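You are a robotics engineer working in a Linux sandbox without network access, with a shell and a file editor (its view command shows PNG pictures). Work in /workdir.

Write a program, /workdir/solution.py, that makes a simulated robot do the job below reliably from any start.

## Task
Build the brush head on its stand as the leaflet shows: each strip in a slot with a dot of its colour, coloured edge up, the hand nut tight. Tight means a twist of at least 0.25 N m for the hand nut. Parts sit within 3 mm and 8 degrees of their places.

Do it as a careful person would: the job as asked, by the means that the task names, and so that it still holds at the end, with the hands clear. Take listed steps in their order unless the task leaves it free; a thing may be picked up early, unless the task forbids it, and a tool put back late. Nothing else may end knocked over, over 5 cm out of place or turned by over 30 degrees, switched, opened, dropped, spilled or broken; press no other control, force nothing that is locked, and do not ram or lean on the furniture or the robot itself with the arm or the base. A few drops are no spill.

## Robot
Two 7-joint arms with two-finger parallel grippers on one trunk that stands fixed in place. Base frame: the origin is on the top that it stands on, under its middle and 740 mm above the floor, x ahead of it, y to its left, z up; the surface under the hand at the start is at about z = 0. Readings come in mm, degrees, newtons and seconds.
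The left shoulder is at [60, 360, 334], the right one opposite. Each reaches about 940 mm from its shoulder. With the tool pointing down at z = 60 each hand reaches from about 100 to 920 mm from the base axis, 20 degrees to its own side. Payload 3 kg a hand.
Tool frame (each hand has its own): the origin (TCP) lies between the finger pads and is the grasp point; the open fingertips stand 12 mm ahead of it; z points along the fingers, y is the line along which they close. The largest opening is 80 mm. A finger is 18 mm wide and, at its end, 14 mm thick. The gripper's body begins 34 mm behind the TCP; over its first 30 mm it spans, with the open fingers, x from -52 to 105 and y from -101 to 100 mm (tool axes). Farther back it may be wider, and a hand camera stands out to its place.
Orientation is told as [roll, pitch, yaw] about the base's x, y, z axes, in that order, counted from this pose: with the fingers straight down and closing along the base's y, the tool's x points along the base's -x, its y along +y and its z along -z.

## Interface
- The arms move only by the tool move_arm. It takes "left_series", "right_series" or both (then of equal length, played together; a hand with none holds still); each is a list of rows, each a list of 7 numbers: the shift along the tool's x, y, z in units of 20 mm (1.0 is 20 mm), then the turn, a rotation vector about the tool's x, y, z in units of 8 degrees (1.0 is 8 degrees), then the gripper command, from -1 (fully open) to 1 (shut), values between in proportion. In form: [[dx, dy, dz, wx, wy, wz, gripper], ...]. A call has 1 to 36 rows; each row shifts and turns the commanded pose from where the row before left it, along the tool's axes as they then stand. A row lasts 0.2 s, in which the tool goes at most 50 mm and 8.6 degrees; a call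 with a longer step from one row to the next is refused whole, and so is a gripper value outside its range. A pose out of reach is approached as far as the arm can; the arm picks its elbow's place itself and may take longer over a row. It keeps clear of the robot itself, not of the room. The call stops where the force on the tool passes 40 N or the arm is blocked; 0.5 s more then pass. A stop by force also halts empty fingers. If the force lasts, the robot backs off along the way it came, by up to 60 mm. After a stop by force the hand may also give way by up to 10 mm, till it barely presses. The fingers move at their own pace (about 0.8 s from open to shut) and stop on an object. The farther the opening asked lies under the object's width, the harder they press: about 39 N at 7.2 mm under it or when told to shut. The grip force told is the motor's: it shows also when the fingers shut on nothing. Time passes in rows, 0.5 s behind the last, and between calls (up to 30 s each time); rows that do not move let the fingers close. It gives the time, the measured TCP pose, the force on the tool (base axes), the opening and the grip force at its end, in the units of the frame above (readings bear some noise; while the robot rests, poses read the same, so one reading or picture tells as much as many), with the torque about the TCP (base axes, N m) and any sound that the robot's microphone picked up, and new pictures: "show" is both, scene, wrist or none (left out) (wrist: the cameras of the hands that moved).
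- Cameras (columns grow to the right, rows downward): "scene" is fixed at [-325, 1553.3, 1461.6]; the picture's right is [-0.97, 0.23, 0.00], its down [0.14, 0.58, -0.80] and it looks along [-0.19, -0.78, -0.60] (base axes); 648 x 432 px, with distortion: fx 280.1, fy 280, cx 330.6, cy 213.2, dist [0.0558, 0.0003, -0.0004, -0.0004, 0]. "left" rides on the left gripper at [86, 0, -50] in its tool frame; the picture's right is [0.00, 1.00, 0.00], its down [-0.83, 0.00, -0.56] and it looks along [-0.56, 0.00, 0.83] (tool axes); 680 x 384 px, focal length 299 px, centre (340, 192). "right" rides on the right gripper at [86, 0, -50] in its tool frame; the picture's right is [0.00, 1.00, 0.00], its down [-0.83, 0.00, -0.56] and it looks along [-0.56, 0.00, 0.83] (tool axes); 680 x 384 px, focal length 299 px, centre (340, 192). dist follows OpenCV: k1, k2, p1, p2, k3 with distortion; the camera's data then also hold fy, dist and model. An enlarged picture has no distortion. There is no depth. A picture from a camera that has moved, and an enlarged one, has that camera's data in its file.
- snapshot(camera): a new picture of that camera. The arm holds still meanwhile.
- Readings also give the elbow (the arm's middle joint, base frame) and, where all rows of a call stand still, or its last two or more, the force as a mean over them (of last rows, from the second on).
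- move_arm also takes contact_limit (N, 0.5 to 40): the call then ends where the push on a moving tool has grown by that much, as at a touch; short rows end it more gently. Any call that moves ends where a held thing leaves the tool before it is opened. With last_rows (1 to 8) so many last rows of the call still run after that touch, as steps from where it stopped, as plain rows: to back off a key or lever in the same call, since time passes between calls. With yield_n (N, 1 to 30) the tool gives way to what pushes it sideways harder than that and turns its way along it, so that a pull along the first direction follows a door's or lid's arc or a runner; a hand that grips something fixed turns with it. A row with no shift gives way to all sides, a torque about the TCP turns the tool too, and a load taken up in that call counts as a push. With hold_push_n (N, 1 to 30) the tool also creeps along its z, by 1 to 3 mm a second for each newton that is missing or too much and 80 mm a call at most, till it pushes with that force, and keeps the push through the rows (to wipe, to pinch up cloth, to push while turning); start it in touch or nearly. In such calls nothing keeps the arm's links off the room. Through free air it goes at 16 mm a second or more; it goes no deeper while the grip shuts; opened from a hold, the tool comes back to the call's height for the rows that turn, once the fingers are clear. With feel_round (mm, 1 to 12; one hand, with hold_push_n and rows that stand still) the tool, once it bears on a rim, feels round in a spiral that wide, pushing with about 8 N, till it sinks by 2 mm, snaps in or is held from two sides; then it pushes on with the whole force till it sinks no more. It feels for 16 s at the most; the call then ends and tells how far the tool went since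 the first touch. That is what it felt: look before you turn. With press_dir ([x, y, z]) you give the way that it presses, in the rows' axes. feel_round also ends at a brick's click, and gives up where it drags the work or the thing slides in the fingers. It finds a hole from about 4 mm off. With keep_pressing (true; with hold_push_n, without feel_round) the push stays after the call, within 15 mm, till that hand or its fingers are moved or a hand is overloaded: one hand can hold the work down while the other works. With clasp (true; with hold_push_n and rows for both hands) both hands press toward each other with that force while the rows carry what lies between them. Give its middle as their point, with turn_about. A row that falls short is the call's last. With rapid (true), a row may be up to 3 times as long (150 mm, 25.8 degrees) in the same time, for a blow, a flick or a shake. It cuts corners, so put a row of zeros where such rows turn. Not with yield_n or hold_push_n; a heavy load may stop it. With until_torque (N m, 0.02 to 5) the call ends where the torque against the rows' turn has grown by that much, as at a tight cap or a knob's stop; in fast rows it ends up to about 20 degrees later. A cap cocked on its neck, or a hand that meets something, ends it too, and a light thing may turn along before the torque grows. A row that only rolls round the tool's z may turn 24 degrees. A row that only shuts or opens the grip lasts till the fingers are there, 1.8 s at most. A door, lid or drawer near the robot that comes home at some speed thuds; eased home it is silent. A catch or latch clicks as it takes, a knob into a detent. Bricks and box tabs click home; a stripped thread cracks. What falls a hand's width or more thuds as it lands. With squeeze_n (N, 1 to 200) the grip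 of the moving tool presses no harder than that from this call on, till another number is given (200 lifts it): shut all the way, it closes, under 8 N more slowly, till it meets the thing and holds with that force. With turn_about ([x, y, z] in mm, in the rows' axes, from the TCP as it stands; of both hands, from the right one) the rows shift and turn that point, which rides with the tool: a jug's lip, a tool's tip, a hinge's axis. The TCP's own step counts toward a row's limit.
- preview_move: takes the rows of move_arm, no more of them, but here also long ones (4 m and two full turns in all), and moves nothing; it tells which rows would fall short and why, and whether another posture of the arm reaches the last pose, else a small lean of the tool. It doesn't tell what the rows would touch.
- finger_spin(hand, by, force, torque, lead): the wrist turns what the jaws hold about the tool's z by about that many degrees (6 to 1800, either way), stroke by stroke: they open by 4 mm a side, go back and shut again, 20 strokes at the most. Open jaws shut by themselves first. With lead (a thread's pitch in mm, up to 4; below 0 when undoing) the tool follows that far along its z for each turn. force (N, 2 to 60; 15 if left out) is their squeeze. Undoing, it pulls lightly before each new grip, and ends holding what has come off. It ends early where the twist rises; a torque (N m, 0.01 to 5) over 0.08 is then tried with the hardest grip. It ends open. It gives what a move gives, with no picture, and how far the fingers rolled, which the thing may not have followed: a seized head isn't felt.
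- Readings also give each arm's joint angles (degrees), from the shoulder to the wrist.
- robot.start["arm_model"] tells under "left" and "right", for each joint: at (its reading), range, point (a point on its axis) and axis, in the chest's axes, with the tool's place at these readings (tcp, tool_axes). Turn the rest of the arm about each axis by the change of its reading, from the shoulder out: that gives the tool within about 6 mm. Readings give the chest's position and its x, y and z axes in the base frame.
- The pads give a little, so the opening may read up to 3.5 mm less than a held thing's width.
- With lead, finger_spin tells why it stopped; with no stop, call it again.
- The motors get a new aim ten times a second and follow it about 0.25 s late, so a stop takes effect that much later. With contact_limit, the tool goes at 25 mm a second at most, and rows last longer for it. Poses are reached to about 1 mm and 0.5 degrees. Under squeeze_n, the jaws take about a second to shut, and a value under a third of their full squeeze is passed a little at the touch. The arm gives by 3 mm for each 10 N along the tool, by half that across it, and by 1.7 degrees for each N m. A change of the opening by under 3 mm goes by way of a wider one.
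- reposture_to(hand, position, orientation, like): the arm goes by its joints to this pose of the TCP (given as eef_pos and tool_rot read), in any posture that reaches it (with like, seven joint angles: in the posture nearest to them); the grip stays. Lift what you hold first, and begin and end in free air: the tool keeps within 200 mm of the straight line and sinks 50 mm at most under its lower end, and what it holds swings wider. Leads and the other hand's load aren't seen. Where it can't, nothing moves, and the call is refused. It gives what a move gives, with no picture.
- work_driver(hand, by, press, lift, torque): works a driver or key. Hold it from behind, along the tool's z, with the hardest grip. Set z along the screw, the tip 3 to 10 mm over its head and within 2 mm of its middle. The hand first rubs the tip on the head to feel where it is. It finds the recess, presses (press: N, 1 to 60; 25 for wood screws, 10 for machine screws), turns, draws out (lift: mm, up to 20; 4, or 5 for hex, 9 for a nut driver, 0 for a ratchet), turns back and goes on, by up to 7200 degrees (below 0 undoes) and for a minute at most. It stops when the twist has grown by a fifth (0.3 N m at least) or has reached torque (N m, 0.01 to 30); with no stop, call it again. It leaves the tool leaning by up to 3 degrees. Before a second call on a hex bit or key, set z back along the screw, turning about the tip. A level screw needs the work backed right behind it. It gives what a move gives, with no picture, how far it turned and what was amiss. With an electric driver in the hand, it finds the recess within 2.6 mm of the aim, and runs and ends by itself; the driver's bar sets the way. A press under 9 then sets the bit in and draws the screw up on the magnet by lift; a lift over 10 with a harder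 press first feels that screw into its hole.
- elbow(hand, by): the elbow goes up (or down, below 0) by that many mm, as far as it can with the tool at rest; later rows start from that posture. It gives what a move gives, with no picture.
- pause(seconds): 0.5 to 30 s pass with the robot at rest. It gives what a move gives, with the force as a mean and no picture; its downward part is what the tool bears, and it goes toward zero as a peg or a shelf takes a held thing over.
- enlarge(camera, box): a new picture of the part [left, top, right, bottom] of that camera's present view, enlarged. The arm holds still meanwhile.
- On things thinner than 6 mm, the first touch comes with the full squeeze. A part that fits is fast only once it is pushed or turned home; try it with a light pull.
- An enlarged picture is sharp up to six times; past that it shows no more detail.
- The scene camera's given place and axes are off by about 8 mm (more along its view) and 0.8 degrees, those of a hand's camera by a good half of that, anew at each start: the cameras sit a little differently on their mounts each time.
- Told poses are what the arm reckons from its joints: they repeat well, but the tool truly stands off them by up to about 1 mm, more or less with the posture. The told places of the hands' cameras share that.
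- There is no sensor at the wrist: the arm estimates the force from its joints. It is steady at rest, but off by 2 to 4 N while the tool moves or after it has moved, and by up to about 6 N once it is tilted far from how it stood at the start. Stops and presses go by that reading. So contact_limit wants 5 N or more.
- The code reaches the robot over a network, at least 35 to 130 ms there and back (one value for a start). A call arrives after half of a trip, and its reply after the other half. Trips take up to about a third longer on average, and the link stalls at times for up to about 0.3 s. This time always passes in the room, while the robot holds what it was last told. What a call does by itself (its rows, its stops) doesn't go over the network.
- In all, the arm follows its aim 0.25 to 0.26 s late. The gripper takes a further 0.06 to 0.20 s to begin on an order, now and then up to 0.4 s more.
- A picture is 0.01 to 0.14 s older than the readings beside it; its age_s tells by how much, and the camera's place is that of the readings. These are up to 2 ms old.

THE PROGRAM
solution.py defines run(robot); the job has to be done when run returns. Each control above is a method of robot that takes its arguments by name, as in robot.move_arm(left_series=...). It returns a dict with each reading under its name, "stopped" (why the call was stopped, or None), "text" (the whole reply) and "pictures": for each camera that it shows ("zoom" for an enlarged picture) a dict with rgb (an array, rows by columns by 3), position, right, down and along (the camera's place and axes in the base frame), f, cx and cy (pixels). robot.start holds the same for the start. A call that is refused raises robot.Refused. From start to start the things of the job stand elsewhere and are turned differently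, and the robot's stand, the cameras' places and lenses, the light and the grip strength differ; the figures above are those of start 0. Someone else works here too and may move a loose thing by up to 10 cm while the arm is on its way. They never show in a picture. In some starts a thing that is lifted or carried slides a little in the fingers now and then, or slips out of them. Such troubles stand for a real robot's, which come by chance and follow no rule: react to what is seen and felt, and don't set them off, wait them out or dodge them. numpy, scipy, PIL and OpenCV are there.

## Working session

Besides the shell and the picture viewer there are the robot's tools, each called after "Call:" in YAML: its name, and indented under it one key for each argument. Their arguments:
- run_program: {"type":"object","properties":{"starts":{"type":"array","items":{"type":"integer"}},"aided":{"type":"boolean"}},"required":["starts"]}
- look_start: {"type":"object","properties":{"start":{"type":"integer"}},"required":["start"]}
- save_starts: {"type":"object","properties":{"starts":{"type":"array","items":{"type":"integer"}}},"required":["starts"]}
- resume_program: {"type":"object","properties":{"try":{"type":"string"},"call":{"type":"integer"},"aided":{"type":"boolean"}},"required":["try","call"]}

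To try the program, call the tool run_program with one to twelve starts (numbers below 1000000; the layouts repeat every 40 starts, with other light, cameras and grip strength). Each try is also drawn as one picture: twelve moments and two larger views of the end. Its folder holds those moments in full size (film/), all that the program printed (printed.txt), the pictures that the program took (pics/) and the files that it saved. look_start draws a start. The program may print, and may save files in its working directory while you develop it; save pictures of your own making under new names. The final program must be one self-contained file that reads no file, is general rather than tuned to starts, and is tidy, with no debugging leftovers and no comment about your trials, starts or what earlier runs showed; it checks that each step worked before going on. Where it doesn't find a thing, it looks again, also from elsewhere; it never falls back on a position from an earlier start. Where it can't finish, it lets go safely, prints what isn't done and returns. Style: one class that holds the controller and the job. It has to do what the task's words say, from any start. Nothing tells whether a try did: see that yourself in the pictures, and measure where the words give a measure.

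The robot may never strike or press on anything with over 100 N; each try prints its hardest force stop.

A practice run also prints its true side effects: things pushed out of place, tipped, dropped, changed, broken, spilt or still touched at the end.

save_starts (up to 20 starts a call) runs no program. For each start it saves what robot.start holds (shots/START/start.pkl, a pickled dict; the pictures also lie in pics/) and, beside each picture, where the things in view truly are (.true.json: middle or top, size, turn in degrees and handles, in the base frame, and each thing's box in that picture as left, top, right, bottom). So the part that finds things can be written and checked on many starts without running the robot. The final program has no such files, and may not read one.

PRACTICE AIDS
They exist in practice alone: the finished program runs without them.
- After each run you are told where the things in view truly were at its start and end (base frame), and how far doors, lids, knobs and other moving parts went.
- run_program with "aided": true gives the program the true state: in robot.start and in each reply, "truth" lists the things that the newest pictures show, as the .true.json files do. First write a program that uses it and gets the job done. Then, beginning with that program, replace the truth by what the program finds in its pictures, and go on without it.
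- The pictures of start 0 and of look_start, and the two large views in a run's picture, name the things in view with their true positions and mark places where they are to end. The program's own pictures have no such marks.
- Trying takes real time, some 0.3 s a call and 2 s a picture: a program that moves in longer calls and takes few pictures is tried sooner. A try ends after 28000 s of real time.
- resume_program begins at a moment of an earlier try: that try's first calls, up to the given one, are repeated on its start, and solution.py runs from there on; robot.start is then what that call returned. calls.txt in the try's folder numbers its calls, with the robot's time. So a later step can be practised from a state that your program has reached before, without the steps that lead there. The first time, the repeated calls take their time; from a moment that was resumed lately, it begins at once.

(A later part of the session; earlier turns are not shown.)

```bash
cd /workdir; cat src/10_head.py src/20_motion.py
```

```text
"""Builds the sanding brush head on its stand with two arms and their hand cameras.

Lengths are in mm and angles in degrees; poses are 4 x 4 matrices in the base frame.
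"""
from itertools import product
from types import SimpleNamespace as Record

import cv2
import numpy as np
from scipy.spatial.transform import Rotation

HANDS = ("left", "right")
X, Y, Z = np.eye(3)
DOWN = np.diag([-1.0, 1.0, -1.0, 1.0])
PARKED = np.array([0.0, -30, 0, 80, 0, 80, 0])
CARRY_HEIGHT = 215.0
WOBBLE = (0.3, 0.3, 0.3, 0.04, 0.04, 0.04)

# The kit, from the leaflet and the parts' sizes. Radius and height of the round parts:
ROUND = {"ring": (16.0, 16.0), "flange": (28.0, 8.0), "hub": (29.0, 50.0), "washer": (15.0, 4.0), "nut": (20.0, 16.0)}
BORE = {"ring": 9.15, "flange": 9.1, "washer": 5.35, "nut": 5.4}
CHAMFER = {"ring": 0.14, "flange": 0.12, "washer": 0.115, "nut": 0.1}
DOT_RADIUS = 13.17
STRIP = np.array([58.0, 9.4, 49.5])
COLOURS = ("red", "blue")
STEPS = ("ring", "flange", "hub") + ("red",) * 4 + ("blue",) * 4 + ("flange", "ring", "washer", "nut")
NAMES = {"ring": "spacer ring", "flange": "end flange", "hub": "hub", "red": "red strip", "blue": "blue strip",
         "washer": "washer", "nut": "hand nut"}
THREAD_PITCH, TIGHT = 1.5, 0.5
# Heights over the underside of the stand:
PLATE, COLLAR, HUB_MIDDLE, SHOULDER, TIP = 18.0, 30.0, 79.2, 126.0, 146.0
BOARD_TOP, POST_TOP = 12.0, 20.0
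GRID = 2.0
SLOT_RADIUS, LEAD_IN = 46.8, 0.7
MOST_LEAN = 53

# How many mm of its height the pads should cover on each part, best first.
OVERLAPS = {"ring": (14, 11, 8), "flange": (6.4, 5.2, 9, 13), "hub": (24, 18, 12), "washer": (7.5, 6, 2.6), "nut": (12, 9.5, 7),
            "red": (19, 14.5, 10.5, 7.8), "blue": (19, 14.5, 10.5, 7.8)}
# How far a part may lean in the fingers and still be mounted without a new grip.
MOST_PITCH = {"ring": 24, "flange": 16, "hub": 16, "washer": 24, "nut": 4, "red": 40, "blue": 40}
# Offsets along the seat's x and y for further tries when a part doesn't go on.
NUDGES = ((0, 0), (0.8, 0), (-0.8, 0), (0, 0.9), (0, -0.9), (1.6, 0), (-1.6, 0), (0.8, 0.9), (0.8, -0.9))


def shift(x=0.0, y=0.0, z=0.0):
    pose = np.eye(4)
    pose[:3, 3] = x, y, z
    return pose


def turn(axis, angle):
    pose = np.eye(4)
    pose[:3, :3] = Rotation.from_rotvec(np.multiply(axis, angle), degrees=True).as_matrix()
    return pose


def apply(pose, points):
    return points @ np.swapaxes(pose[..., :3, :3], -1, -2) + pose[..., None, :3, 3]


def unit(vectors):
    return vectors / np.maximum(np.linalg.norm(vectors, axis=-1, keepdims=True), 1e-9)


def tilt_of(pose):
    return np.degrees(np.arccos(np.clip(pose[..., 2, 2], -1, 1)))


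def yaw_of(pose):
    return np.degrees(np.arctan2(pose[..., 1, 0], pose[..., 0, 0]))


def ramp(values, start, end):
    return np.clip((values - start) / (end - start), 0, 1)


def wrap(angle, period=360.0):
    return (angle + period / 2) % period - period / 2


def estimate(pose, sigma, kind=None):
    """An uncertain pose, with the spread of its shifts and turns along its own axes."""
    return Record(kind=kind, pose=pose, prior=pose, sigma=np.array(sigma, float), share=0.0, seen=0)


inv = np.linalg.inv


class BrushHeadJob:
    """The controller of both arms and the job that they do."""

    def __init__(self, robot):
        self.robot = robot
        self.now = robot.start
        self.arm = {hand: self.read_arm_model(hand) for hand in HANDS}
        self.aim = {hand: self.tcp(hand) for hand in HANDS}
        self.jaw = {hand: 80.0 for hand in HANDS}
        self.lens = {hand: estimate(np.eye(4), (5, 5, 5, 0.8, 0.8, 0.8)) for hand in HANDS}
        self.mount = {hand: inv(self.tcp(hand)) @ self.told_camera(self.now["pictures"][hand]) for hand in HANDS}
        self.frame = np.shape(self.now["pictures"]["left"]["rgb"])[:2]
        self.focal = self.now["pictures"]["left"]["f"]
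        self.wood = {}
        self.parked = set()
        self.builders = HANDS
        self.held = None
        self.board = None
        self.leaflet = None
        self.stand = None
        self.loose = []
        self.built = []
        self.setbacks = []
        self.last_seen = None
        self.outlines = {}

    # ------------------------------------------------------------------ kinematics

    def read_arm_model(self, hand):
        model, chest = self.now["arm_model"][hand], np.array(self.now["chest position"])
        axes = unit(np.array(model["axis"]))
        tool = shift(*(np.array(model["tcp"]) + chest))
        tool[:3, :3] = Rotation.from_matrix(np.array(model["tool_axes"]).T).as_matrix()
        low, high = np.array(model["range"]).T
        points = np.array(model["point"]) + chest
        return Record(at=np.array(model["at"]), low=low, high=high, points=points, shoulder=points[0], axes=axes,
                      cross=np.array([np.cross(np.eye(3), axis) for axis in axes]), tool=tool)

    def forward(self, hand, joints):
        """Tool poses, and a point and the direction of each joint's axis, for rows of joint angles."""
        arm = self.arm[hand]
        angles = np.radians(joints - arm.at)[..., None, None]
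        turns = np.eye(3) + np.sin(angles) * arm.cross + (1 - np.cos(angles)) * (arm.cross @ arm.cross)
        link = np.tile(np.eye(4), (len(joints), 1, 1))
        points, axes = [], []
        for i in range(7):
            points.append(link[:, :3, :3] @ arm.points[i] + link[:, :3, 3])
            axes.append(link[:, :3, :3] @ arm.axes[i])
            link[:, :3, :3] = link[:, :3, :3] @ turns[:, i]
            link[:, :3, 3] = points[-1] - link[:, :3, :3] @ arm.points[i]
        return link @ arm.tool, np.stack(points, 1), np.stack(axes, 1)

    def inverse(self, hand, poses, joints, rounds=16):
        """Damped least squares from the given postures; gives the postures and which of them reach their pose."""
        low, high = self.arm[hand].low + 2.5, self.arm[hand].high - [2.5, 2.5, 2.5, 0.8, 2.5, 2.5, 2.5]
        for _ in range(rounds):
            tool, points, axes = self.forward(hand, joints)
            twist = Rotation.from_matrix(poses[:, :3, :3] @ tool[:, :3, :3].transpose(0, 2, 1)).as_rotvec()
            error = np.hstack([(poses[:, :3, 3] - tool[:, :3, 3]) / 300, twist])
            reached = np.linalg.norm(error, axis=1) < 0.002
            if reached.all():
                break
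            jacobian = np.concatenate([np.cross(axes, tool[:, None, :3, 3] - points) / 300, axes], 2)
            weighted = jacobian * np.clip(np.minimum(joints - low, high - joints) / 4, 0.03, 1)[..., None]
            gain = np.linalg.solve(jacobian.transpose(0, 2, 1) @ weighted + 1e-4 * np.eye(6), error[..., None])
            step = np.degrees((weighted @ gain)[..., 0])
            joints = np.clip(joints + step * np.minimum(1, 25 / (np.abs(step).max(1, keepdims=True) + 1e-9)), low, high)
        return joints, reached

    def first_postures(self, hand, poses, swivel):
        """Guesses with the arm pointing at each pose, the elbow swung aside by swivel and the wrist rolled to fit."""
        arm = self.arm[hand]
        wrist = poses[:, :3, 3] - 200 * poses[:, :3, 2] - arm.shoulder
        bearing = np.degrees(np.arctan2(wrist[:, 1], wrist[:, 0])) * np.sign(arm.axes[0, 2])
        far = np.clip((np.hypot(wrist[:, 0], wrist[:, 1]) - 300) / 450, 0, 1)
        joints = np.outer(1 - far, [0, -20, 0, 160, 0, 45, 0]) + np.outer(far, [0, 45, 0, 70, 0, 65, 0])
        joints[:, 0] = bearing + swivel * np.where(joints[:, 1] > 0, 0.7, 0.9)
        joints[:, 2] = -swivel
        tool, _, axes = self.forward(hand, joints)
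        across = np.cross(tool[:, :3, 1], poses[:, :3, 1])
        roll = np.degrees(np.arctan2((across * axes[:, 6]).sum(1), (tool[:, :3, 1] * poses[:, :3, 1]).sum(1)))
        middle = (arm.low[6] + arm.high[6]) / 2
        joints[:, 6] = middle + wrap(roll - middle)
        return np.clip(joints, arm.low + 5, arm.high - 5)

    # ------------------------------------------------------------------ solids and clearance

    @staticmethod
    def solid(pose, half_x, half_y, half_z, radius=0.0):
        """A box about the pose whose upright edges are rounded outward by radius: a cylinder if it has no width."""
        return Record(pose=pose, back=inv(pose), half=np.array([half_x, half_y, half_z]), radius=radius)

    @staticmethod
    def gap(points, solids):
        """Signed distance from each point to the nearest solid."""
        nearest = np.full(points.shape[:-1], 1e3, np.float32)
        for solid in solids:
            local = points @ solid.back[:3, :3].T.astype(np.float32) + solid.back[:3, 3].astype(np.float32)
            x, y, z = np.moveaxis(np.abs(local) - solid.half.astype(np.float32), -1, 0)
            side = np.hypot(np.maximum(x, 0), np.maximum(y, 0)) + np.minimum(np.maximum(x, y), 0) - solid.radius
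            nearest = np.minimum(nearest, np.hypot(np.maximum(side, 0), np.maximum(z, 0))
                                 + np.minimum(np.maximum(side, z), 0))
        return nearest

    def part_solids(self, kind, pose):
        if kind in COLOURS:
            return [self.solid(pose, *STRIP / 2)]
        if kind == "stand":
            return [self.solid(pose @ shift(z=COLLAR / 2), 0, 0, COLLAR / 2, 22),
                    self.solid(pose @ shift(z=SHOULDER / 2), 6, 6, SHOULDER / 2),
                    self.solid(pose @ shift(z=TIP / 2), 0, 0, TIP / 2, 5)]
        return [self.solid(pose, 0, 0, ROUND[kind][1] / 2, ROUND[kind][0])]

    def rack_pose(self, colour, index):
        """Where a strip stands in its rack on the kit board."""
        return self.board @ shift(44 * index - 22, 160 if colour == "red" else -160, BOARD_TOP + STRIP[2] / 2) @ turn(Z, -90)

    def ground(self):
        """The bench, the kit board and the stand's plate."""
        bench = self.solid(shift(300, 0, -50), 1000, 2000, 50)
        return [bench] if self.board is None else [bench, self.solid(self.board, 130, 290, BOARD_TOP), self.plate()]

    def on_bench(self, point):
        """Whether a place lies safely on this job's part of the bench."""
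        ahead, aside, _ = (inv(self.board) @ shift(*point))[:3, 3]
        return point[0] > 60 and ahead < 250 and abs(aside) < 295

    def plate(self):
        return self.solid(self.stand.pose @ shift(z=PLATE / 2), 65, 65, PLATE / 2)

    def racks(self):
        return [self.solid(self.rack_pose(colour, i) @ shift(z=-STRIP[2] / 2), 32, 11.3, 12) for colour in COLOURS for i in range(4)]

    def post(self):
        return self.solid(self.board @ shift(-90, 45), 0, 0, POST_TOP, 9)

    def leaflet_solid(self):
        """The leaning leaflet; as long as it isn't found, a wall where it could stand."""
        if self.leaflet is None:
            return self.solid(self.board @ shift(155) @ turn(Y, 27) @ shift(150, 0, 148), 150, 300, 152)
        return self.solid(self.leaflet @ turn(Y, 27) @ shift(150, 0, 148), 150, 222, 152)

    def fixtures(self):
        """The racks, the washer's post, the leaflet, the wall and the things of the neighbouring job."""
        if self.board is None:
            return [self.solid(shift(700), 250, 2000, 270), self.solid(shift(300), 200, 2000, 160),
                    self.solid(shift(1185), 500, 2000, 2000)]
        return self.racks() + [
            self.solid(self.board @ shift(895), 500, 2000, 2000),
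            self.leaflet_solid(), self.solid(self.board @ shift(-90, 45, BOARD_TOP), 20, 20, 2), self.post(),
            self.solid(self.board @ shift(-25, -620), 102, 297, 19),
            self.solid(self.board @ shift(130, -615), 16, 302, 63),
            self.solid(self.board @ shift(300, -900), 150, 300, 280)]

    def things(self, without=()):
        """The solids of the spindle and of all known parts."""
        parts = [part for part in [self.stand] + self.loose + self.built
                 if part is not None and part is not self.held and not any(part is other for other in without)]
        return [solid for part in parts for solid in self.part_solids(part.kind, part.pose)]

    def column(self, hand):
        """The room that has to be left round the foot and the column of an arm."""
        foot = shift(*self.arm[hand].shoulder[:2])
        return [self.solid(foot @ shift(-25), 25, 0, 104, 101.5), self.solid(foot @ shift(-25), 25, 0, 152, 95),
                self.solid(foot, 0, 0, 400, 66)]

    def trunk(self):
        return [self.solid(shift(-60), 0, 0, 1100, 64), self.solid(shift(-60), 0, 0, 40, 85)]

    def body(self):
        """The robot's fixed parts."""
        return self.trunk() + self.column("left") + self.column("right")

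    @staticmethod
    def box_points(low, high, spacing):
        """Points on the faces of a box."""
        axes = [np.linspace(a, b, int(np.ceil((b - a) / spacing)) + 1) for a, b in zip(low, high)]
        grid = np.stack(np.meshgrid(*axes), -1).reshape(-1, 3)
        return grid[(np.isclose(grid, low) | np.isclose(grid, high)).any(1)]

    def finger_points(self, opening):
        finger = np.vstack([self.box_points((-9, 0, -6), (9, 14, 12), 5),
                            self.box_points((-10, 9, -16), (10, 20, -14), 7),
                            self.box_points((-11, 14, -34), (11, 26, -22), 8)]) + Y * opening / 2
        return np.vstack([finger, finger * [1, -1, 1]])

    def palm_points(self):
        return np.vstack([self.box_points((-21, -100, -34), (21, 100, -34), 9),
                          self.box_points((-28, -103, -100), (28, 103, -48), 20),
                          self.box_points((-54, -18, -86), (-31, 18, -48), 10),
                          self.box_points((68, -16, -86), (107, 16, -49), 12),
                          self.box_points((30, -6, -100), (68, 6, -72), 14)])

    def surface_points(self, solid, margin=0.0):
        """Points on the surface of a box or a cylinder, or so far outside it."""
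        half = solid.half + [solid.radius, solid.radius, 0] + margin
        points = self.box_points(-half, half, 8)
        if solid.radius:
            points[:, :2] /= np.maximum(1, np.hypot(points[:, 0], points[:, 1]) / half[0])[:, None]
        return apply(solid.pose, points)

    def part_points(self, kind, pose):
        return self.surface_points(self.part_solids(kind, pose)[0])

    def link_gap(self, hand, joints):
        """How far the links of the arm stay from the room, the trunk, its own column and the other arm."""
        tool, points, _ = self.forward(hand, joints)
        elbow, wrist = points[:, 3:4], points[:, 4:5]
        housing = apply(tool, np.outer([-150, -225], Z))
        links = np.hstack([elbow + (wrist - elbow) * np.linspace(0, 1, 7)[:, None], housing, (wrist + housing[:, 1:]) / 2])
        others = self.fixtures() + self.things() + self.trunk() + self.column(self.other(hand))
        shoulder = self.arm[self.other(hand)].shoulder
        palm = np.abs(apply(tool, np.outer(np.linspace(-70, 70, 5), Y) - 70 * Z) - shoulder)
        return np.min([self.gap(links, others).min(1) - 58,
                       self.gap(links[:, 2:], self.column(hand)).min(1) - 52,
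                       np.linalg.norm(np.hstack([links[:, :7], points[:, 6:]]) - shoulder, axis=2).min(1) - 198,
                       np.linalg.norm(np.maximum(palm - 62 * Y, 0), axis=2).min(1) - 130], 0)

    def hand_cost(self, poses, opening, target=None, leeway=0.0):
        """The cost of tool poses by how close the hand comes to things; infinite where it could touch."""
        shape = poses.shape[:-2]
        poses = poses.reshape(-1, 4, 4).astype(np.float32)
        fingers = apply(poses, self.finger_points(opening).astype(np.float32))
        palm = apply(poses, self.palm_points().astype(np.float32))
        centres = poses[:, :3, 3]

        def least(points, solids, reach):
            return self.gap(points, [s for s in solids if self.gap(centres, [s]).min() < reach]).min(1)

        margins = [(least(fingers, self.ground(), 80), 1.2, 1.5),
                   (least(fingers, self.fixtures() + self.things([target]), 90) + leeway, 1.5, 6.0),
                   (least(palm, self.fixtures() + self.things() + self.ground(), 170) + leeway, 2.0, 8.0),
                   (least(np.hstack([palm, fingers[:, ::3]]), self.body(), 170) + leeway, 0.0, 15.0)]
        cost = sum(np.where(gap < need, np.inf, 12 * np.clip((wish - gap) / wish, 0, 1) ** 2) for gap, need, wish in margins)
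        return cost.reshape(shape)

    def setback_cost(self, hand, paths):
        """The cost of paths that pass near poses where this hand has failed; infinite where it has failed twice."""
        near, same = np.zeros((2, len(paths)))
        for pose in (pose for who, pose in self.setbacks if who == hand):
            offsets = inv(pose) @ paths
            apart, likeness = np.linalg.norm(offsets[..., :3, 3], axis=-1), np.trace(offsets, axis1=-2, axis2=-1)
            near += ((apart < 20) & (likeness > 3.88)).any(1)
            same += ((apart < 5) & (likeness > 3.98)).any(1)
        return np.where(same < 2, 20 * near, np.inf)

    def arm_cost(self, hand, paths):
        """The cost of the best posture that follows each path, and that posture at the path's first pose."""
        arm = self.arm[hand]
        best, first = np.full(len(paths), np.inf), np.zeros((len(paths), 7))
        for swivel in (0, 30, -30, 60, -60):
            rows = np.flatnonzero(best > 8 + 0.3 * max(abs(swivel) - 30, 0))
            if not len(rows):
                break
            joints = self.first_postures(hand, paths[rows, -1], swivel)
            cost = np.zeros(len(rows))
            for k in reversed(range(paths.shape[1])):
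                joints, reached = self.inverse(hand, paths[rows, k], joints)
                slack = np.minimum(joints - arm.low, arm.high - joints)
                slack[:, 3] = np.minimum(slack[:, 3], joints[:, 3] - 32)
                room = self.link_gap(hand, joints)
                here = (12 * (np.clip(1 - slack / 16, 0, None) ** 2).sum(1) + 10 * np.clip(1 - room / 25, 0, 1)
                        + 0.05 * np.abs(joints[:, 4]))
                cost = np.maximum(cost, np.where(reached & (room > 0), here, np.inf))
            cost += 0.1 * abs(swivel)
            better = cost < best[rows]
            best[rows[better]], first[rows[better]] = cost[better], joints[better]
        return best + self.setback_cost(hand, paths), first

    def plan(self, hand, paths, costs, opening, target=None, enough=4):
        """The cheapest ways to follow one of the paths (rows of tool poses), best first."""
        paths, costs, ways = np.asarray(paths), np.asarray(costs, float), []
        order = np.argsort(costs, kind="stable")
        for begin in range(0, len(order), 150):
            rows = order[begin:begin + 150]
            if len(ways) >= enough and ways[enough // 2].cost <= costs[rows[0]] + 2:
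                break
            near = self.hand_cost(paths[rows, -1], opening, target)
            rows, near = rows[np.isfinite(near)], near[np.isfinite(near)]
            if len(rows):
                arm, joints = self.arm_cost(hand, paths[rows])
                ways += [Record(hand=hand, index=row, path=paths[row], joints=joints[i], cost=costs[row] + near[i] + arm[i],
                                checked=False) for i, row in enumerate(rows) if np.isfinite(arm[i])]
            ways.sort(key=lambda way: way.cost)
            ways = self.with_free_course(ways, opening, target, enough)
        return ways[:enough]

    def with_free_course(self, ways, opening, target, enough):
        """Drops the leading ways on which the hand would touch something before their last pose."""
        kept = []
        for i, way in enumerate(ways):
            if len(kept) == enough:
                return kept + ways[i:]
            if not way.checked:
                course = [pose for a, b in zip(way.path, way.path[1:]) for pose in self.between(a, b, 14)[:-1]]
                way.checked = not course or np.isfinite(self.hand_cost(np.array(course), opening, target)).all()
            if way.checked:
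                kept.append(way)
        return kept

    @staticmethod
    def between(start, end, step):
        """Poses along the straight way from start to end, without the start."""
        twist = Rotation.from_matrix(start[:3, :3].T @ end[:3, :3]).as_rotvec(degrees=True)
        move = end[:3, 3] - start[:3, 3]
        count = int(np.ceil(max(np.linalg.norm(move) / step, np.linalg.norm(twist) / 8, 0.5)))
        return [shift(*move * k / count) @ start @ turn(twist, k / count) for k in range(1, count + 1)]

    # ------------------------------------------------------------------ motion

    @staticmethod
    def other(hand):
        return HANDS[1 - HANDS.index(hand)]

    def tcp(self, hand):
        pose = shift(*self.now[hand + "_eef_pos"])
        pose[:3, :3] = Rotation.from_euler("xyz", self.now[hand + "_tool_rot"], degrees=True).as_matrix()
        return pose @ DOWN

    def joints(self, hand):
        return np.array(self.now[hand + "_joint angles"], float)

    def rows(self, hand, poses):
        """The rows of move_arm that lead from the commanded pose through the poses."""
        rows, last = [], self.aim[hand]
        for pose in poses:
            step = inv(last) @ pose
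            twist = Rotation.from_matrix(step[:3, :3]).as_rotvec(degrees=True)
            rows.append([float(value) for value in (*step[:3, 3] / 20, *twist / 8, 1 - self.jaw[hand] / 40)])
            last = pose
        return rows

    def move(self, hand, target, step=35.0, **options):
        """Moves the tool straight to the target; tells whether it got there without a stop."""
        self.parked.discard(hand)
        poses = self.between(self.aim[hand], target, step)
        for begin in range(0, len(poses), 36):
            batch, start = poses[begin:begin + 36], self.aim[hand]
            self.now = self.robot.move_arm(**{hand + "_series": self.rows(hand, batch)}, **options)
            here, stop = self.tcp(hand), self.now["stopped"]
            if stop and "on the row's line" in stop:
                way = batch[-1][:3, 3] - start[:3, 3]
                share = np.clip((here[:3, 3] - start[:3, 3]) @ way / max(way @ way, 1e-9), 0, 1)
                self.aim[hand] = shift(*start[:3, 3] + share * way - batch[-1][:3, 3]) @ batch[int(share * (len(batch) - 1))]
                self.aim[hand][:3, 3] = start[:3, 3] + share * way
                return False
            if stop or np.linalg.norm(here[:3, 3] - batch[-1][:3, 3]) > 6:
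                self.aim[hand] = here
                return False
            self.aim[hand] = batch[-1]
        return True

    def home_in(self, hand, target, step, **options):
        """Like move, but makes up for how far the tool stands off its commanded place."""
        self.aim[hand] = shift(*self.tcp(hand)[:3, 3] - self.aim[hand][:3, 3]) @ self.aim[hand]
        return self.move(hand, target, step, **options)

    def set_jaws(self, hand, opening):
        self.jaw[hand] = float(np.clip(opening, 0, 80))
        self.now = self.robot.move_arm(**{hand + "_series": self.rows(hand, [self.aim[hand]])})

    def spin(self, hand, sense, torque):
        """Spins the nut down (1) or up (-1) its thread till something stops it; gives the reason."""
        for _ in range(3):
            self.now = self.robot.finger_spin(hand=hand, by=1200 * sense, force=15, torque=torque, lead=THREAD_PITCH * sense)
            self.aim[hand], self.jaw[hand] = self.tcp(hand), self.now[hand + "_opening"]
            if self.now["stopped"]:
                break
        return self.now["stopped"] or ""

    def in_reach(self, hand, poses):
        """Asks the robot whether the arm can follow the poses from where it stands."""
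        return "fall short" not in self.robot.preview_move(**{hand + "_series": self.rows(hand, poses)})["text"]

    def reposture(self, hand, joints, pose=None):
        pose = self.forward(hand, joints[None])[0][0] if pose is None else pose
        angles = Rotation.from_matrix((pose @ DOWN)[:3, :3]).as_euler("xyz", degrees=True)
        try:
            self.now = self.robot.reposture_to(hand=hand, position=pose[:3, 3].tolist(), orientation=angles.tolist(),
                                               like=joints.tolist())
        except self.robot.Refused:
            return False
        self.parked.discard(hand)
        arrived = not self.now["stopped"] and np.linalg.norm(self.tcp(hand)[:3, 3] - pose[:3, 3]) < 4
        self.aim[hand] = pose if arrived else self.tcp(hand)
        return arrived

    def sweep_is_free(self, hand, start, end):
        """Whether the arm and its load stay clear of the room while the joints go evenly from start to end."""
        postures = np.linspace(start, end, 20)
        poses, links = self.forward(hand, postures)[0], self.link_gap(hand, postures)
        points = [self.finger_points(self.jaw[hand])[::4], self.palm_points()[::2]]
        if self.held is not None and self.held.hand == hand:
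            points.append(self.part_points(self.held.kind, self.held.in_hand))
        gaps = self.gap(apply(poses, np.vstack(points)), self.ground() + self.fixtures() + self.things()).min(1)
        return gaps.min() > min(20.0, gaps[0] - 3, gaps[-1] - 3) and links.min() > min(0.0, links[0], links[-1]) - 3

    def swing(self, hand, joints, pose=None):
        """Goes by the joints to a posture, over a raised posture if the direct way is barred."""
        start = self.joints(hand)
        if self.sweep_is_free(hand, start, joints) and self.reposture(hand, joints, pose):
            return True
        for share in (0.25, 0.5, 0.8):
            start = self.joints(hand)
            over = (start + joints) / 2
            over[1:6] += share * (PARKED - over)[1:6]
            if self.sweep_is_free(hand, start, over) and self.sweep_is_free(hand, over, joints):
                return self.reposture(hand, over) and self.reposture(hand, joints, pose)
        return False

    def rise(self, hand, height=CARRY_HEIGHT):
        """Lifts the tool to the height, backing out along its fingers if it cannot go straight up."""
        here = self.aim[hand]
        lift = height - here[2, 3]
        if lift < 3:
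            return
        ways = [shift(z=lift) @ here, here @ shift(z=lift / min(here[2, 2], -0.5))]
        self.move(hand, next((way for way in ways if self.in_reach(hand, [way])), ways[0]))

    def park(self, hand):
        if hand not in self.parked:
            self.rise(hand)
            if not (self.swing(hand, PARKED) or self.swing(hand, PARKED)):
                raise RuntimeError(f"the {hand} arm cannot get out of the way")
            self.parked.add(hand)

    def enter(self, way):
        """Brings the arm to the first pose of a planned way; tells whether it can follow the rest."""
        self.park(self.other(way.hand))
        self.rise(way.hand, min(CARRY_HEIGHT, way.path[0][2, 3]))
        if not self.swing(way.hand, way.joints, way.path[0]):
            if "left the tool" not in (self.now["stopped"] or ""):
                self.setbacks.append((way.hand, way.path[0]))
            return False
        if len(way.path) > 1 and not self.in_reach(way.hand, way.path[1:]):
            self.setbacks += [(way.hand, way.path[-1])] * 2
            return False
        return True
```

```bash
cd /workdir; cat src/30_camera.py src/40_fit.py
```

```text
    # ------------------------------------------------------------------ cameras

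    @staticmethod
    def told_camera(picture):
        pose = shift(*picture["position"])
        axes = np.column_stack([picture["right"], picture["down"], picture["along"]])
        pose[:3, :3] = Rotation.from_matrix(axes).as_matrix()
        return pose

    def shot(self, hand, picture):
        image = cv2.GaussianBlur(np.asarray(picture["rgb"], np.float32), (0, 0), 0.7)
        return Record(hand=hand, image=image, told=self.told_camera(picture), wobble=estimate(np.eye(4), WOBBLE), f=picture["f"],
                      centre=np.array([picture["cx"], picture["cy"]]) - 0.5, tool=self.tcp(hand),
                      opening=self.now[hand + "_opening"])

    def camera(self, shot):
        return shot.told @ self.lens[shot.hand].pose @ shot.wobble.pose

    def project(self, shot, points):
        local = apply(inv(self.camera(shot)), np.atleast_2d(points))
        return shot.centre + shot.f * local[..., :2] / np.maximum(local[..., 2:], 1.0)

    def cast(self, shot, pixels, height):
        """Where the rays through the pixels meet the level plane at the height."""
        camera, pixels = self.camera(shot), np.atleast_2d(pixels)
        rays = np.column_stack([(pixels - shot.centre) / shot.f, np.ones(len(pixels))]) @ camera[:3, :3].T
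        return camera[:3, 3] + rays * (height - camera[2, 3]) / np.minimum(rays[:, 2:], -1e-3)

    def settle(self, hand):
        self.now = self.robot.move_arm(**{hand + "_series": self.rows(hand, [self.aim[hand]])})

    def wide_shot(self, hand):
        return self.shot(hand, self.robot.snapshot(camera=hand)["pictures"][hand])

    def close_shot(self, hand, point, reach):
        """An enlarged picture that shows reach mm round the point."""
        size = np.array(self.frame[::-1], float)
        local = apply(inv(self.tcp(hand) @ self.mount[hand] @ self.lens[hand].pose), np.atleast_2d(point))[0]
        depth = max(local[2], 30.0)
        half = size / size[1] * np.clip(self.focal * reach / depth, size[1] / 12, size[1] / 2)
        middle = np.clip(size / 2 + self.focal * local[:2] / depth, half, size - half)
        box = [float(value) for value in (*middle - half, *middle + half)]
        return self.shot(hand, self.robot.enlarge(camera=hand, box=box)["pictures"]["zoom"])

    def view_pose(self, hand, target, distance, slant, yaw):
        """The tool pose from which the camera sees the target, slanted from straight above, clear of the fingers."""
        sight = self.mount[hand][:3, :3] @ unit(np.array([0, -0.15, 1]))
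        pose = turn(Z, yaw) @ turn(Y, np.degrees(np.arctan2(-sight[0], sight[2])) - slant) @ DOWN
        pose[:3, 3] = target - pose[:3, :3] @ (self.mount[hand][:3, 3] + distance * sight)
        return pose

    def bearing(self, hand, point):
        offset = np.asarray(point)[:2] - self.arm[hand].shoulder[:2]
        return np.degrees(np.arctan2(offset[1], offset[0]))

    def take_view(self, hands, target, options, drawback=lambda eyes: 0.0):
        """Takes one of the hands to the best of the views (distance, slant, yaw, cost); gives that hand, or None."""
        ways = []
        for hand in hands:
            poses = np.array([self.view_pose(hand, target, distance, slant, self.bearing(hand, target) + yaw)
                              for distance, slant, yaw, _ in options])
            costs = np.array(options)[:, 3] + drawback((poses @ self.mount[hand])[:, :3, 3]) + 4 * (hand in self.parked)
            high = poses[:, 2, 3] > CARRY_HEIGHT - 25
            ways += self.plan(hand, poses[high, None], costs[high], 80, enough=3)
        for way in sorted(ways, key=lambda way: way.cost):
            if self.enter(way):
                self.settle(way.hand)
                return way.hand
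        return None

    def go_look(self, hands, target, distance, slant=0.0, yaw=0.0):
        """Takes one of the hands to a view as near to the wished one as it can."""
        return self.take_view(hands, target, [
            (distance + a, slant + b, yaw + c, 0.08 * abs(a) + 0.4 * abs(b) + 0.2 * abs(c))
            for a, b, c in product((0, 60, -50), (0, 15, -15, 30), (0, 25, -25, 50, -50))])

    def go_see(self, point, earlier):
        """Takes a hand to a clear view of the point, from another side than the earlier pictures."""
        around = point + np.vstack([self.polygon(24, 6), 0 * Z])
        screens = self.things(self.loose) + self.body() + [self.leaflet_solid()]

        def drawback(eyes):
            rays = around[:, None] + unit(eyes[:, None] - around)[:, :, None] * np.arange(16, 200, 6.0)[:, None]
            hidden = (self.gap(rays, screens).min(2) < 0).mean(1)
            alike = [unit(eyes - point) @ unit(self.camera(shot)[:3, 3] - point) for shot in earlier]
            return 50 * hidden + sum(80 * ramp(cosine, 0.82, 0.99) for cosine in alike)

        return self.take_view(HANDS, point, [
            (distance, slant, yaw, 0.04 * abs(distance - 280) + 0.15 * slant + 0.02 * abs(yaw))
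            for distance, slant, yaw in product((280, 340, 230), (0, 18, 32, 42), range(-150, 181, 30))], drawback)

    # ------------------------------------------------------------------ outlines of the things

    @staticmethod
    def edges(starts, ends, first, second, spacing, smooth=False):
        """Samples along straight edges: point, direction, the normals of both faces, and 1 if only a silhouette."""
        rows = []
        for start, end, one, other in zip(*np.broadcast_arrays(*np.atleast_2d(starts, ends, first, second))):
            count = max(1, round(np.linalg.norm(end - start) / spacing))
            rows += [[*start + (end - start) * (k + 0.5) / count, *unit(end - start), *one, *other, smooth]
                     for k in range(count)]
        return np.array(rows)

    @staticmethod
    def polygon(radius, sides):
        """The corners of a regular polygon whose sides touch the circle, one of them on the x axis."""
        angles = (np.arange(sides) + 0.5) * 2 * np.pi / sides
        return radius / np.cos(np.pi / sides) * np.column_stack([np.cos(angles), np.sin(angles), 0 * angles])

    def loop(self, corners, face, spacing):
        """An outline that lies in a face, such as the rim of a hole."""
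        return self.edges(corners, np.roll(corners, -1, 0), face, face, spacing)

    def prism(self, corners, low, high, spacing, underside=True):
        following = np.roll(corners, -1, 0)
        sides = unit(np.cross(following - corners, Z))
        rows = [self.edges(corners + high * Z, following + high * Z, Z, sides, spacing),
                self.edges(corners + low * Z, corners + high * Z, np.roll(sides, 1, 0), sides, spacing, len(corners) > 8)]
        if underside:
            rows.append(self.edges(corners + low * Z, following + low * Z, -Z, sides, spacing))
        return np.vstack(rows)

    @staticmethod
    def turned(rows, count):
        """The samples repeated evenly round the z axis."""
        turns = [turn(Z, 360 * k / count)[:3, :3] for k in range(count)]
        return np.vstack([np.column_stack([(rows[:, :12].reshape(-1, 3) @ one.T).reshape(-1, 12), rows[:, 12]]) for one in turns])

    def hub_outline(self):
        radius, top = ROUND["hub"][0], ROUND["hub"][1] / 2 * Z
        slot = np.array([[28.9, 2.42, 0], [25.1, 2.42, 0], [24.7, 4.9, 0], [17.07, 4.9, 0]]) + top
        slot = np.vstack([slot, slot[::-1] * [1, -1, 1]])
        body = self.prism(self.polygon(radius, 40), -top[2], top[2], 6)
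        body = body[(np.abs(wrap(np.degrees(np.arctan2(body[:, 1], body[:, 0])), 45)) > 3) | (body[:, 12] > 0)]
        lips = self.edges(slot[[0, -1]], slot[[0, -1]] - 2 * top, X, X, 8)
        sector = np.vstack([self.edges(slot[:-1], slot[1:], Z, Z, 3), lips,
                            self.edges(slot[:-1] - 2 * top, slot[1:] - 2 * top, -Z, -Z, 3),
                            self.loop(self.polygon(2.75, 8) + DOT_RADIUS * X + top, Z, 3)])
        return np.vstack([body, self.turned(sector, 8), self.loop(self.polygon(6.3, 4) + top, Z, 3)])

    def strip_outline(self):
        top, bristle, slope = STRIP[2] / 2, 4.4 * Y - 20.6 * Z, unit(Y / 2 - Z)
        rows = [self.edges(bristle - 9 * X, bristle + 27.7 * X, slope, slope, 4)]
        for side, lower_end, end in ((Y, -9.6, 27.7), (-Y, 28.8, 28.8)):
            cap, flap, head = 4.7 * side + top * Z, 4.5 * side - top * Z, 4.6 * side - 29 * X
            rows += [self.edges(cap - 16 * X, cap + 28.8 * X, Z, side, 3),
                     self.edges(flap - 16 * X, flap + lower_end * X, -Z, side, min(4, (lower_end + 16) / 3)),
                     self.edges(flap - 9.6 * X, flap - 9.6 * X + (2 * top - 1) * Z, side, side, 4),
                     self.edges(flap + end * X, flap + end * X + 2 * top * Z, X, side, 4),
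                     self.edges(head + (top - 0.25) * Z, head + (top - 0.25) * Z + 7 * X, Z, side, 2.5),
                     self.edges(head + (top - 0.25) * Z, head + (1.5 - top) * Z, -X, side, 4)]
        for x, z, first, second in ((-16, top, Z, Z), (28.8, top, Z, X), (-29, top - 0.25, Z, -X),
                                    (-29, 0.45 - top, -Z, -X), (-9.6, -top, -Z, -Z), (28.3, 0.5 - top, X - Z, X - Z)):
            rows.append(self.edges(np.array([x, 4.6, z]), np.array([x, -4.6, z]), first, second, 1.5))
        return np.vstack(rows)

    def stand_outline(self):
        rounding, rows = 2.5, []
        for angle in np.radians(np.arange(15, 180, 30)):
            normals = [np.sin(a) * X + np.cos(a) * Z for a in (angle - np.pi / 12, angle + np.pi / 12)]
            middle = (65 - rounding) * X + (PLATE - rounding if angle < np.pi / 2 else rounding) * Z
            middle = middle + rounding * unit(sum(normals))
            rows.append(self.edges(middle - 60 * Y, middle + 60 * Y, *normals, 8, True))
        thread = self.prism(self.polygon(4.95, 16), SHOULDER, TIP - 3, 3, False)
        return np.vstack([self.turned(np.vstack(rows), 4), self.prism(self.polygon(22, 36), PLATE, COLLAR - 1, 6, False),
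                          self.prism(self.polygon(6, 4), COLLAR, SHOULDER - 1.5, 6, False), thread[thread[:, 12] > 0],
                          self.prism(self.polygon(4.1, 16), TIP - 1.8, TIP, 2)])

    def round_outline(self, kind):
        radius, top = ROUND[kind][0] - CHAMFER[kind], ROUND[kind][1] / 2 - CHAMFER[kind]
        rows = [self.loop(self.polygon(BORE[kind], 24) + top * face, face, 3) for face in (Z, -Z)]
        if kind == "nut":
            rows += [self.prism(self.polygon(radius * np.cos(np.pi / 8), 8), top - 11.8, top, 3),
                     self.loop(self.polygon(12, 24) - top * Z, -Z, 3)]
        else:
            rows.append(self.prism(self.polygon(radius, 40), -top, top, 3))
        return np.vstack(rows)

    def outline(self, kind):
        if kind not in self.outlines:
            special = {"red": self.strip_outline, "blue": self.strip_outline, "hub": self.hub_outline, "stand": self.stand_outline}
            self.outlines[kind] = special[kind]() if kind in special else self.round_outline(kind)
        return self.outlines[kind]

    # ------------------------------------------------------------------ fitting outlines to pictures

    def facing(self, shot, kind, pose):
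        """The samples of an outline that are turned to the camera."""
        rows = self.outline(kind)
        sight = unit((inv(pose) @ self.camera(shot))[:3, 3] - rows[:, :3])
        one, other = (rows[:, 6:9] * sight).sum(1), (rows[:, 9:12] * sight).sum(1)
        shown = np.where(rows[:, 12] > 0, one * other < 0, np.maximum(one, other) > 0.12)
        return rows[shown & (np.abs((rows[:, 3:6] * sight).sum(1)) < 0.97)]

    def finger_solids(self, shot):
        blocks = ((3, 9, 7, 7, 9), (-14, 10, 13, 7, 9), (-30, 11, 20, 7, 9))
        return [self.solid(shot.tool @ shift(0, side * (shot.opening / 2 + out), z), half_x, half_y, half_z)
                for side in (1, -1) for z, half_x, out, half_y, half_z in blocks]

    def in_view(self, shot, points, screens):
        """Which points lie in the picture with none of the solids before them."""
        pixels, eye = self.project(shot, points), self.camera(shot)[:3, 3]
        shown = ((pixels > 4) & (pixels < np.array(shot.image.shape[1::-1]) - 5)).all(1)
        rays = points[shown, None] + unit(eye - points[shown])[:, None] * np.arange(3, 150, 3.0)[:, None]
        if shown.any():
            near = [solid for solid in screens if self.gap(rays[:, ::6], [solid]).min() < 10]
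            shown[shown] = self.gap(rays, near).min(1) > -0.4
        ahead = apply(inv(self.camera(shot)), points)
        on_hand = apply(inv(shot.tool), eye + unit(points - eye)[:, None] * np.arange(50, 135, 3.0)[:, None])
        fingers = self.gap(apply(shot.tool, on_hand), self.finger_solids(shot)) < 0.6
        before = np.arange(50, 135, 3.0) < np.linalg.norm(ahead, axis=1)[:, None] - 2
        return shown & (ahead[:, 2] > 20) & ~(fingers & before).any(1)

    def visible(self, shot, part):
        rows = self.facing(shot, part.kind, part.pose)
        screens = self.things(without=[part] if part.kind != "stand" else []) + self.racks() + [self.plate()]
        if self.held is not None and self.held is not part and self.held.hand == shot.hand:
            screens += self.part_solids(self.held.kind, shot.tool @ self.held.in_hand)
        return rows[self.in_view(shot, apply(part.pose, rows[:, :3]), screens)]

    def trace(self, shot, pose, rows):
        """The samples' pixels, their unit normals in the picture, and the pixels to a mm."""
        points = apply(pose, rows[:, :3])
        pixels = self.project(shot, points)
        along = unit(self.project(shot, points + rows[:, 3:6] @ pose[:3, :3].T) - pixels)
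        return pixels, along[:, ::-1] * [1, -1], shot.f / np.linalg.norm(pose[:3, 3] - self.camera(shot)[:3, 3])

    def match(self, shot, part, rows, reach):
        """The picture's nearest clear edge within reach mm of each sample."""
        pixels, normals, scale = self.trace(shot, part.pose, rows)
        span = max(reach * scale, 2.0)
        offsets = np.arange(-np.ceil(span) - 2, np.ceil(span) + 2.1, 1.0)
        beside = np.linspace(-1, 1, 5)[:, None, None, None] * np.clip(0.7 * scale, 0.7, 4) * normals[:, None, ::-1] * [1, -1]
        grid = (pixels[:, None] + offsets[:, None] * normals[:, None] + beside).astype(np.float32)
        profile = np.mean([cv2.remap(shot.image, *np.moveaxis(layer, -1, 0), cv2.INTER_CUBIC, borderMode=cv2.BORDER_REPLICATE)
                           for layer in grid], 0)
        slope = np.linalg.norm(profile[:, 2:] - profile[:, :-2], axis=2)
        before, here, after = slope[:, :-2], slope[:, 1:-1], slope[:, 2:]
        contrast = here / (profile[:, 2:-2].mean(2) + 40)
        merit = np.sqrt(np.minimum(contrast, 0.6)) * np.exp(-(offsets[2:-2] / span) ** 2)
        merit *= (here >= before) & (here > after) & (contrast > 0.05)
        best = np.arange(len(rows)), merit.argmax(1)
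        offset = offsets[2:-2][best[1]] + 0.5 * (before - after)[best] / np.minimum((before - 2 * here + after)[best], -1e-6)
        found = merit[best] > 0
        return Record(shot=shot, part=part, points=rows[found, :3], normals=normals[found], scale=scale, span=span,
                      pixels=(pixels + offset[:, None] * normals)[found], count=len(rows),
                      strength=np.minimum(contrast[best][found] / 0.15, 1))

    def coarse_match(self, shot, part):
        """The part's outline as a whole, matched to where it lies best on the picture's edges."""
        rows = self.facing(shot, part.kind, part.pose)[::6]
        pixels, normals, scale = self.trace(shot, self.rank_poses(shot, part.kind, [part.pose], 26)[0][1], rows)
        return Record(shot=shot, part=part, points=rows[:, :3], normals=normals, scale=scale, span=50 * scale, pixels=pixels,
                      strength=1.0)

    def misfit(self, match):
        """How far, in pixels, each matched sample lies from its edge."""
        return ((self.project(match.shot, apply(match.part.pose, match.points)) - match.pixels) * match.normals).sum(1)

    def adjust(self, matches, unknowns):
        """One robust Gauss-Newton step of the unknown poses, each held by its prior."""
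        place = {id(unknown): slice(6 * i, 6 * i + 6) for i, unknown in enumerate(unknowns)}
        weights = np.concatenate([np.concatenate([u.sigma[:3], np.radians(u.sigma[3:])]) ** -2.0 for u in unknowns])
        drifts = [inv(unknown.prior) @ unknown.pose for unknown in unknowns]
        normal = np.diag(weights)
        slope = weights * np.concatenate([[*d[:3, 3], *Rotation.from_matrix(d[:3, :3]).as_rotvec()] for d in drifts])
        for match in matches:
            shot, relative = match.shot, inv(self.camera(match.shot)) @ match.part.pose
            local, error = apply(relative, match.points), self.misfit(match)
            pull = shot.f / local[:, 2:] * np.column_stack([match.normals, -(match.normals * local[:, :2]).sum(1) / local[:, 2]])
            own = pull @ relative[:3, :3]
            seen = -np.hstack([pull, np.cross(local, pull)])
            blocks = [(place.get(id(unknown)), block) for unknown, block in (
                (match.part, np.hstack([own, np.cross(match.points, own)])), (shot.wobble, seen), (self.lens[shot.hand], seen))]
            noise = np.hypot(0.25, 0.08 * match.scale) * np.sqrt(max(1, len(error) / 25))
            weight = match.strength / (1 + (error / (0.3 * match.span)) ** 2) ** 2 / noise ** 2
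            for rows, one in (block for block in blocks if block[0]):
                slope[rows] += one.T @ (weight * error)
                for columns, other in (block for block in blocks if block[0]):
                    normal[rows, columns] += one.T @ (weight[:, None] * other)
        for unknown, step in zip(unknowns, np.linalg.solve(normal, -slope).reshape(-1, 6)):
            unknown.pose = unknown.pose @ shift(*step[:3]) @ turn(step[3:], np.degrees(1))

    def fit(self, shots, parts, reaches, also=()):
        """Moves the parts (and also the other unknowns) till their outlines lie on the pictures' edges.

        Each part gets the share of its visible outline that was found.
        """
        for reach in reaches:
            seen = [(shot, part, self.visible(shot, part)) for shot in shots for part in parts]
            matches = [self.match(shot, part, rows, reach) for shot, part, rows in seen if len(rows) >= 12]
            for _ in range(3):
                self.adjust(matches, [*parts, *also])
        for part in parts:
            own = [match for match in matches if match.part is part]
            found = sum(match.strength[np.abs(self.misfit(match)) < 0.7 + 0.25 * match.scale].sum() for match in own)
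            part.seen = sum(match.count for match in own)
            part.share = found / max(part.seen, 1)
```

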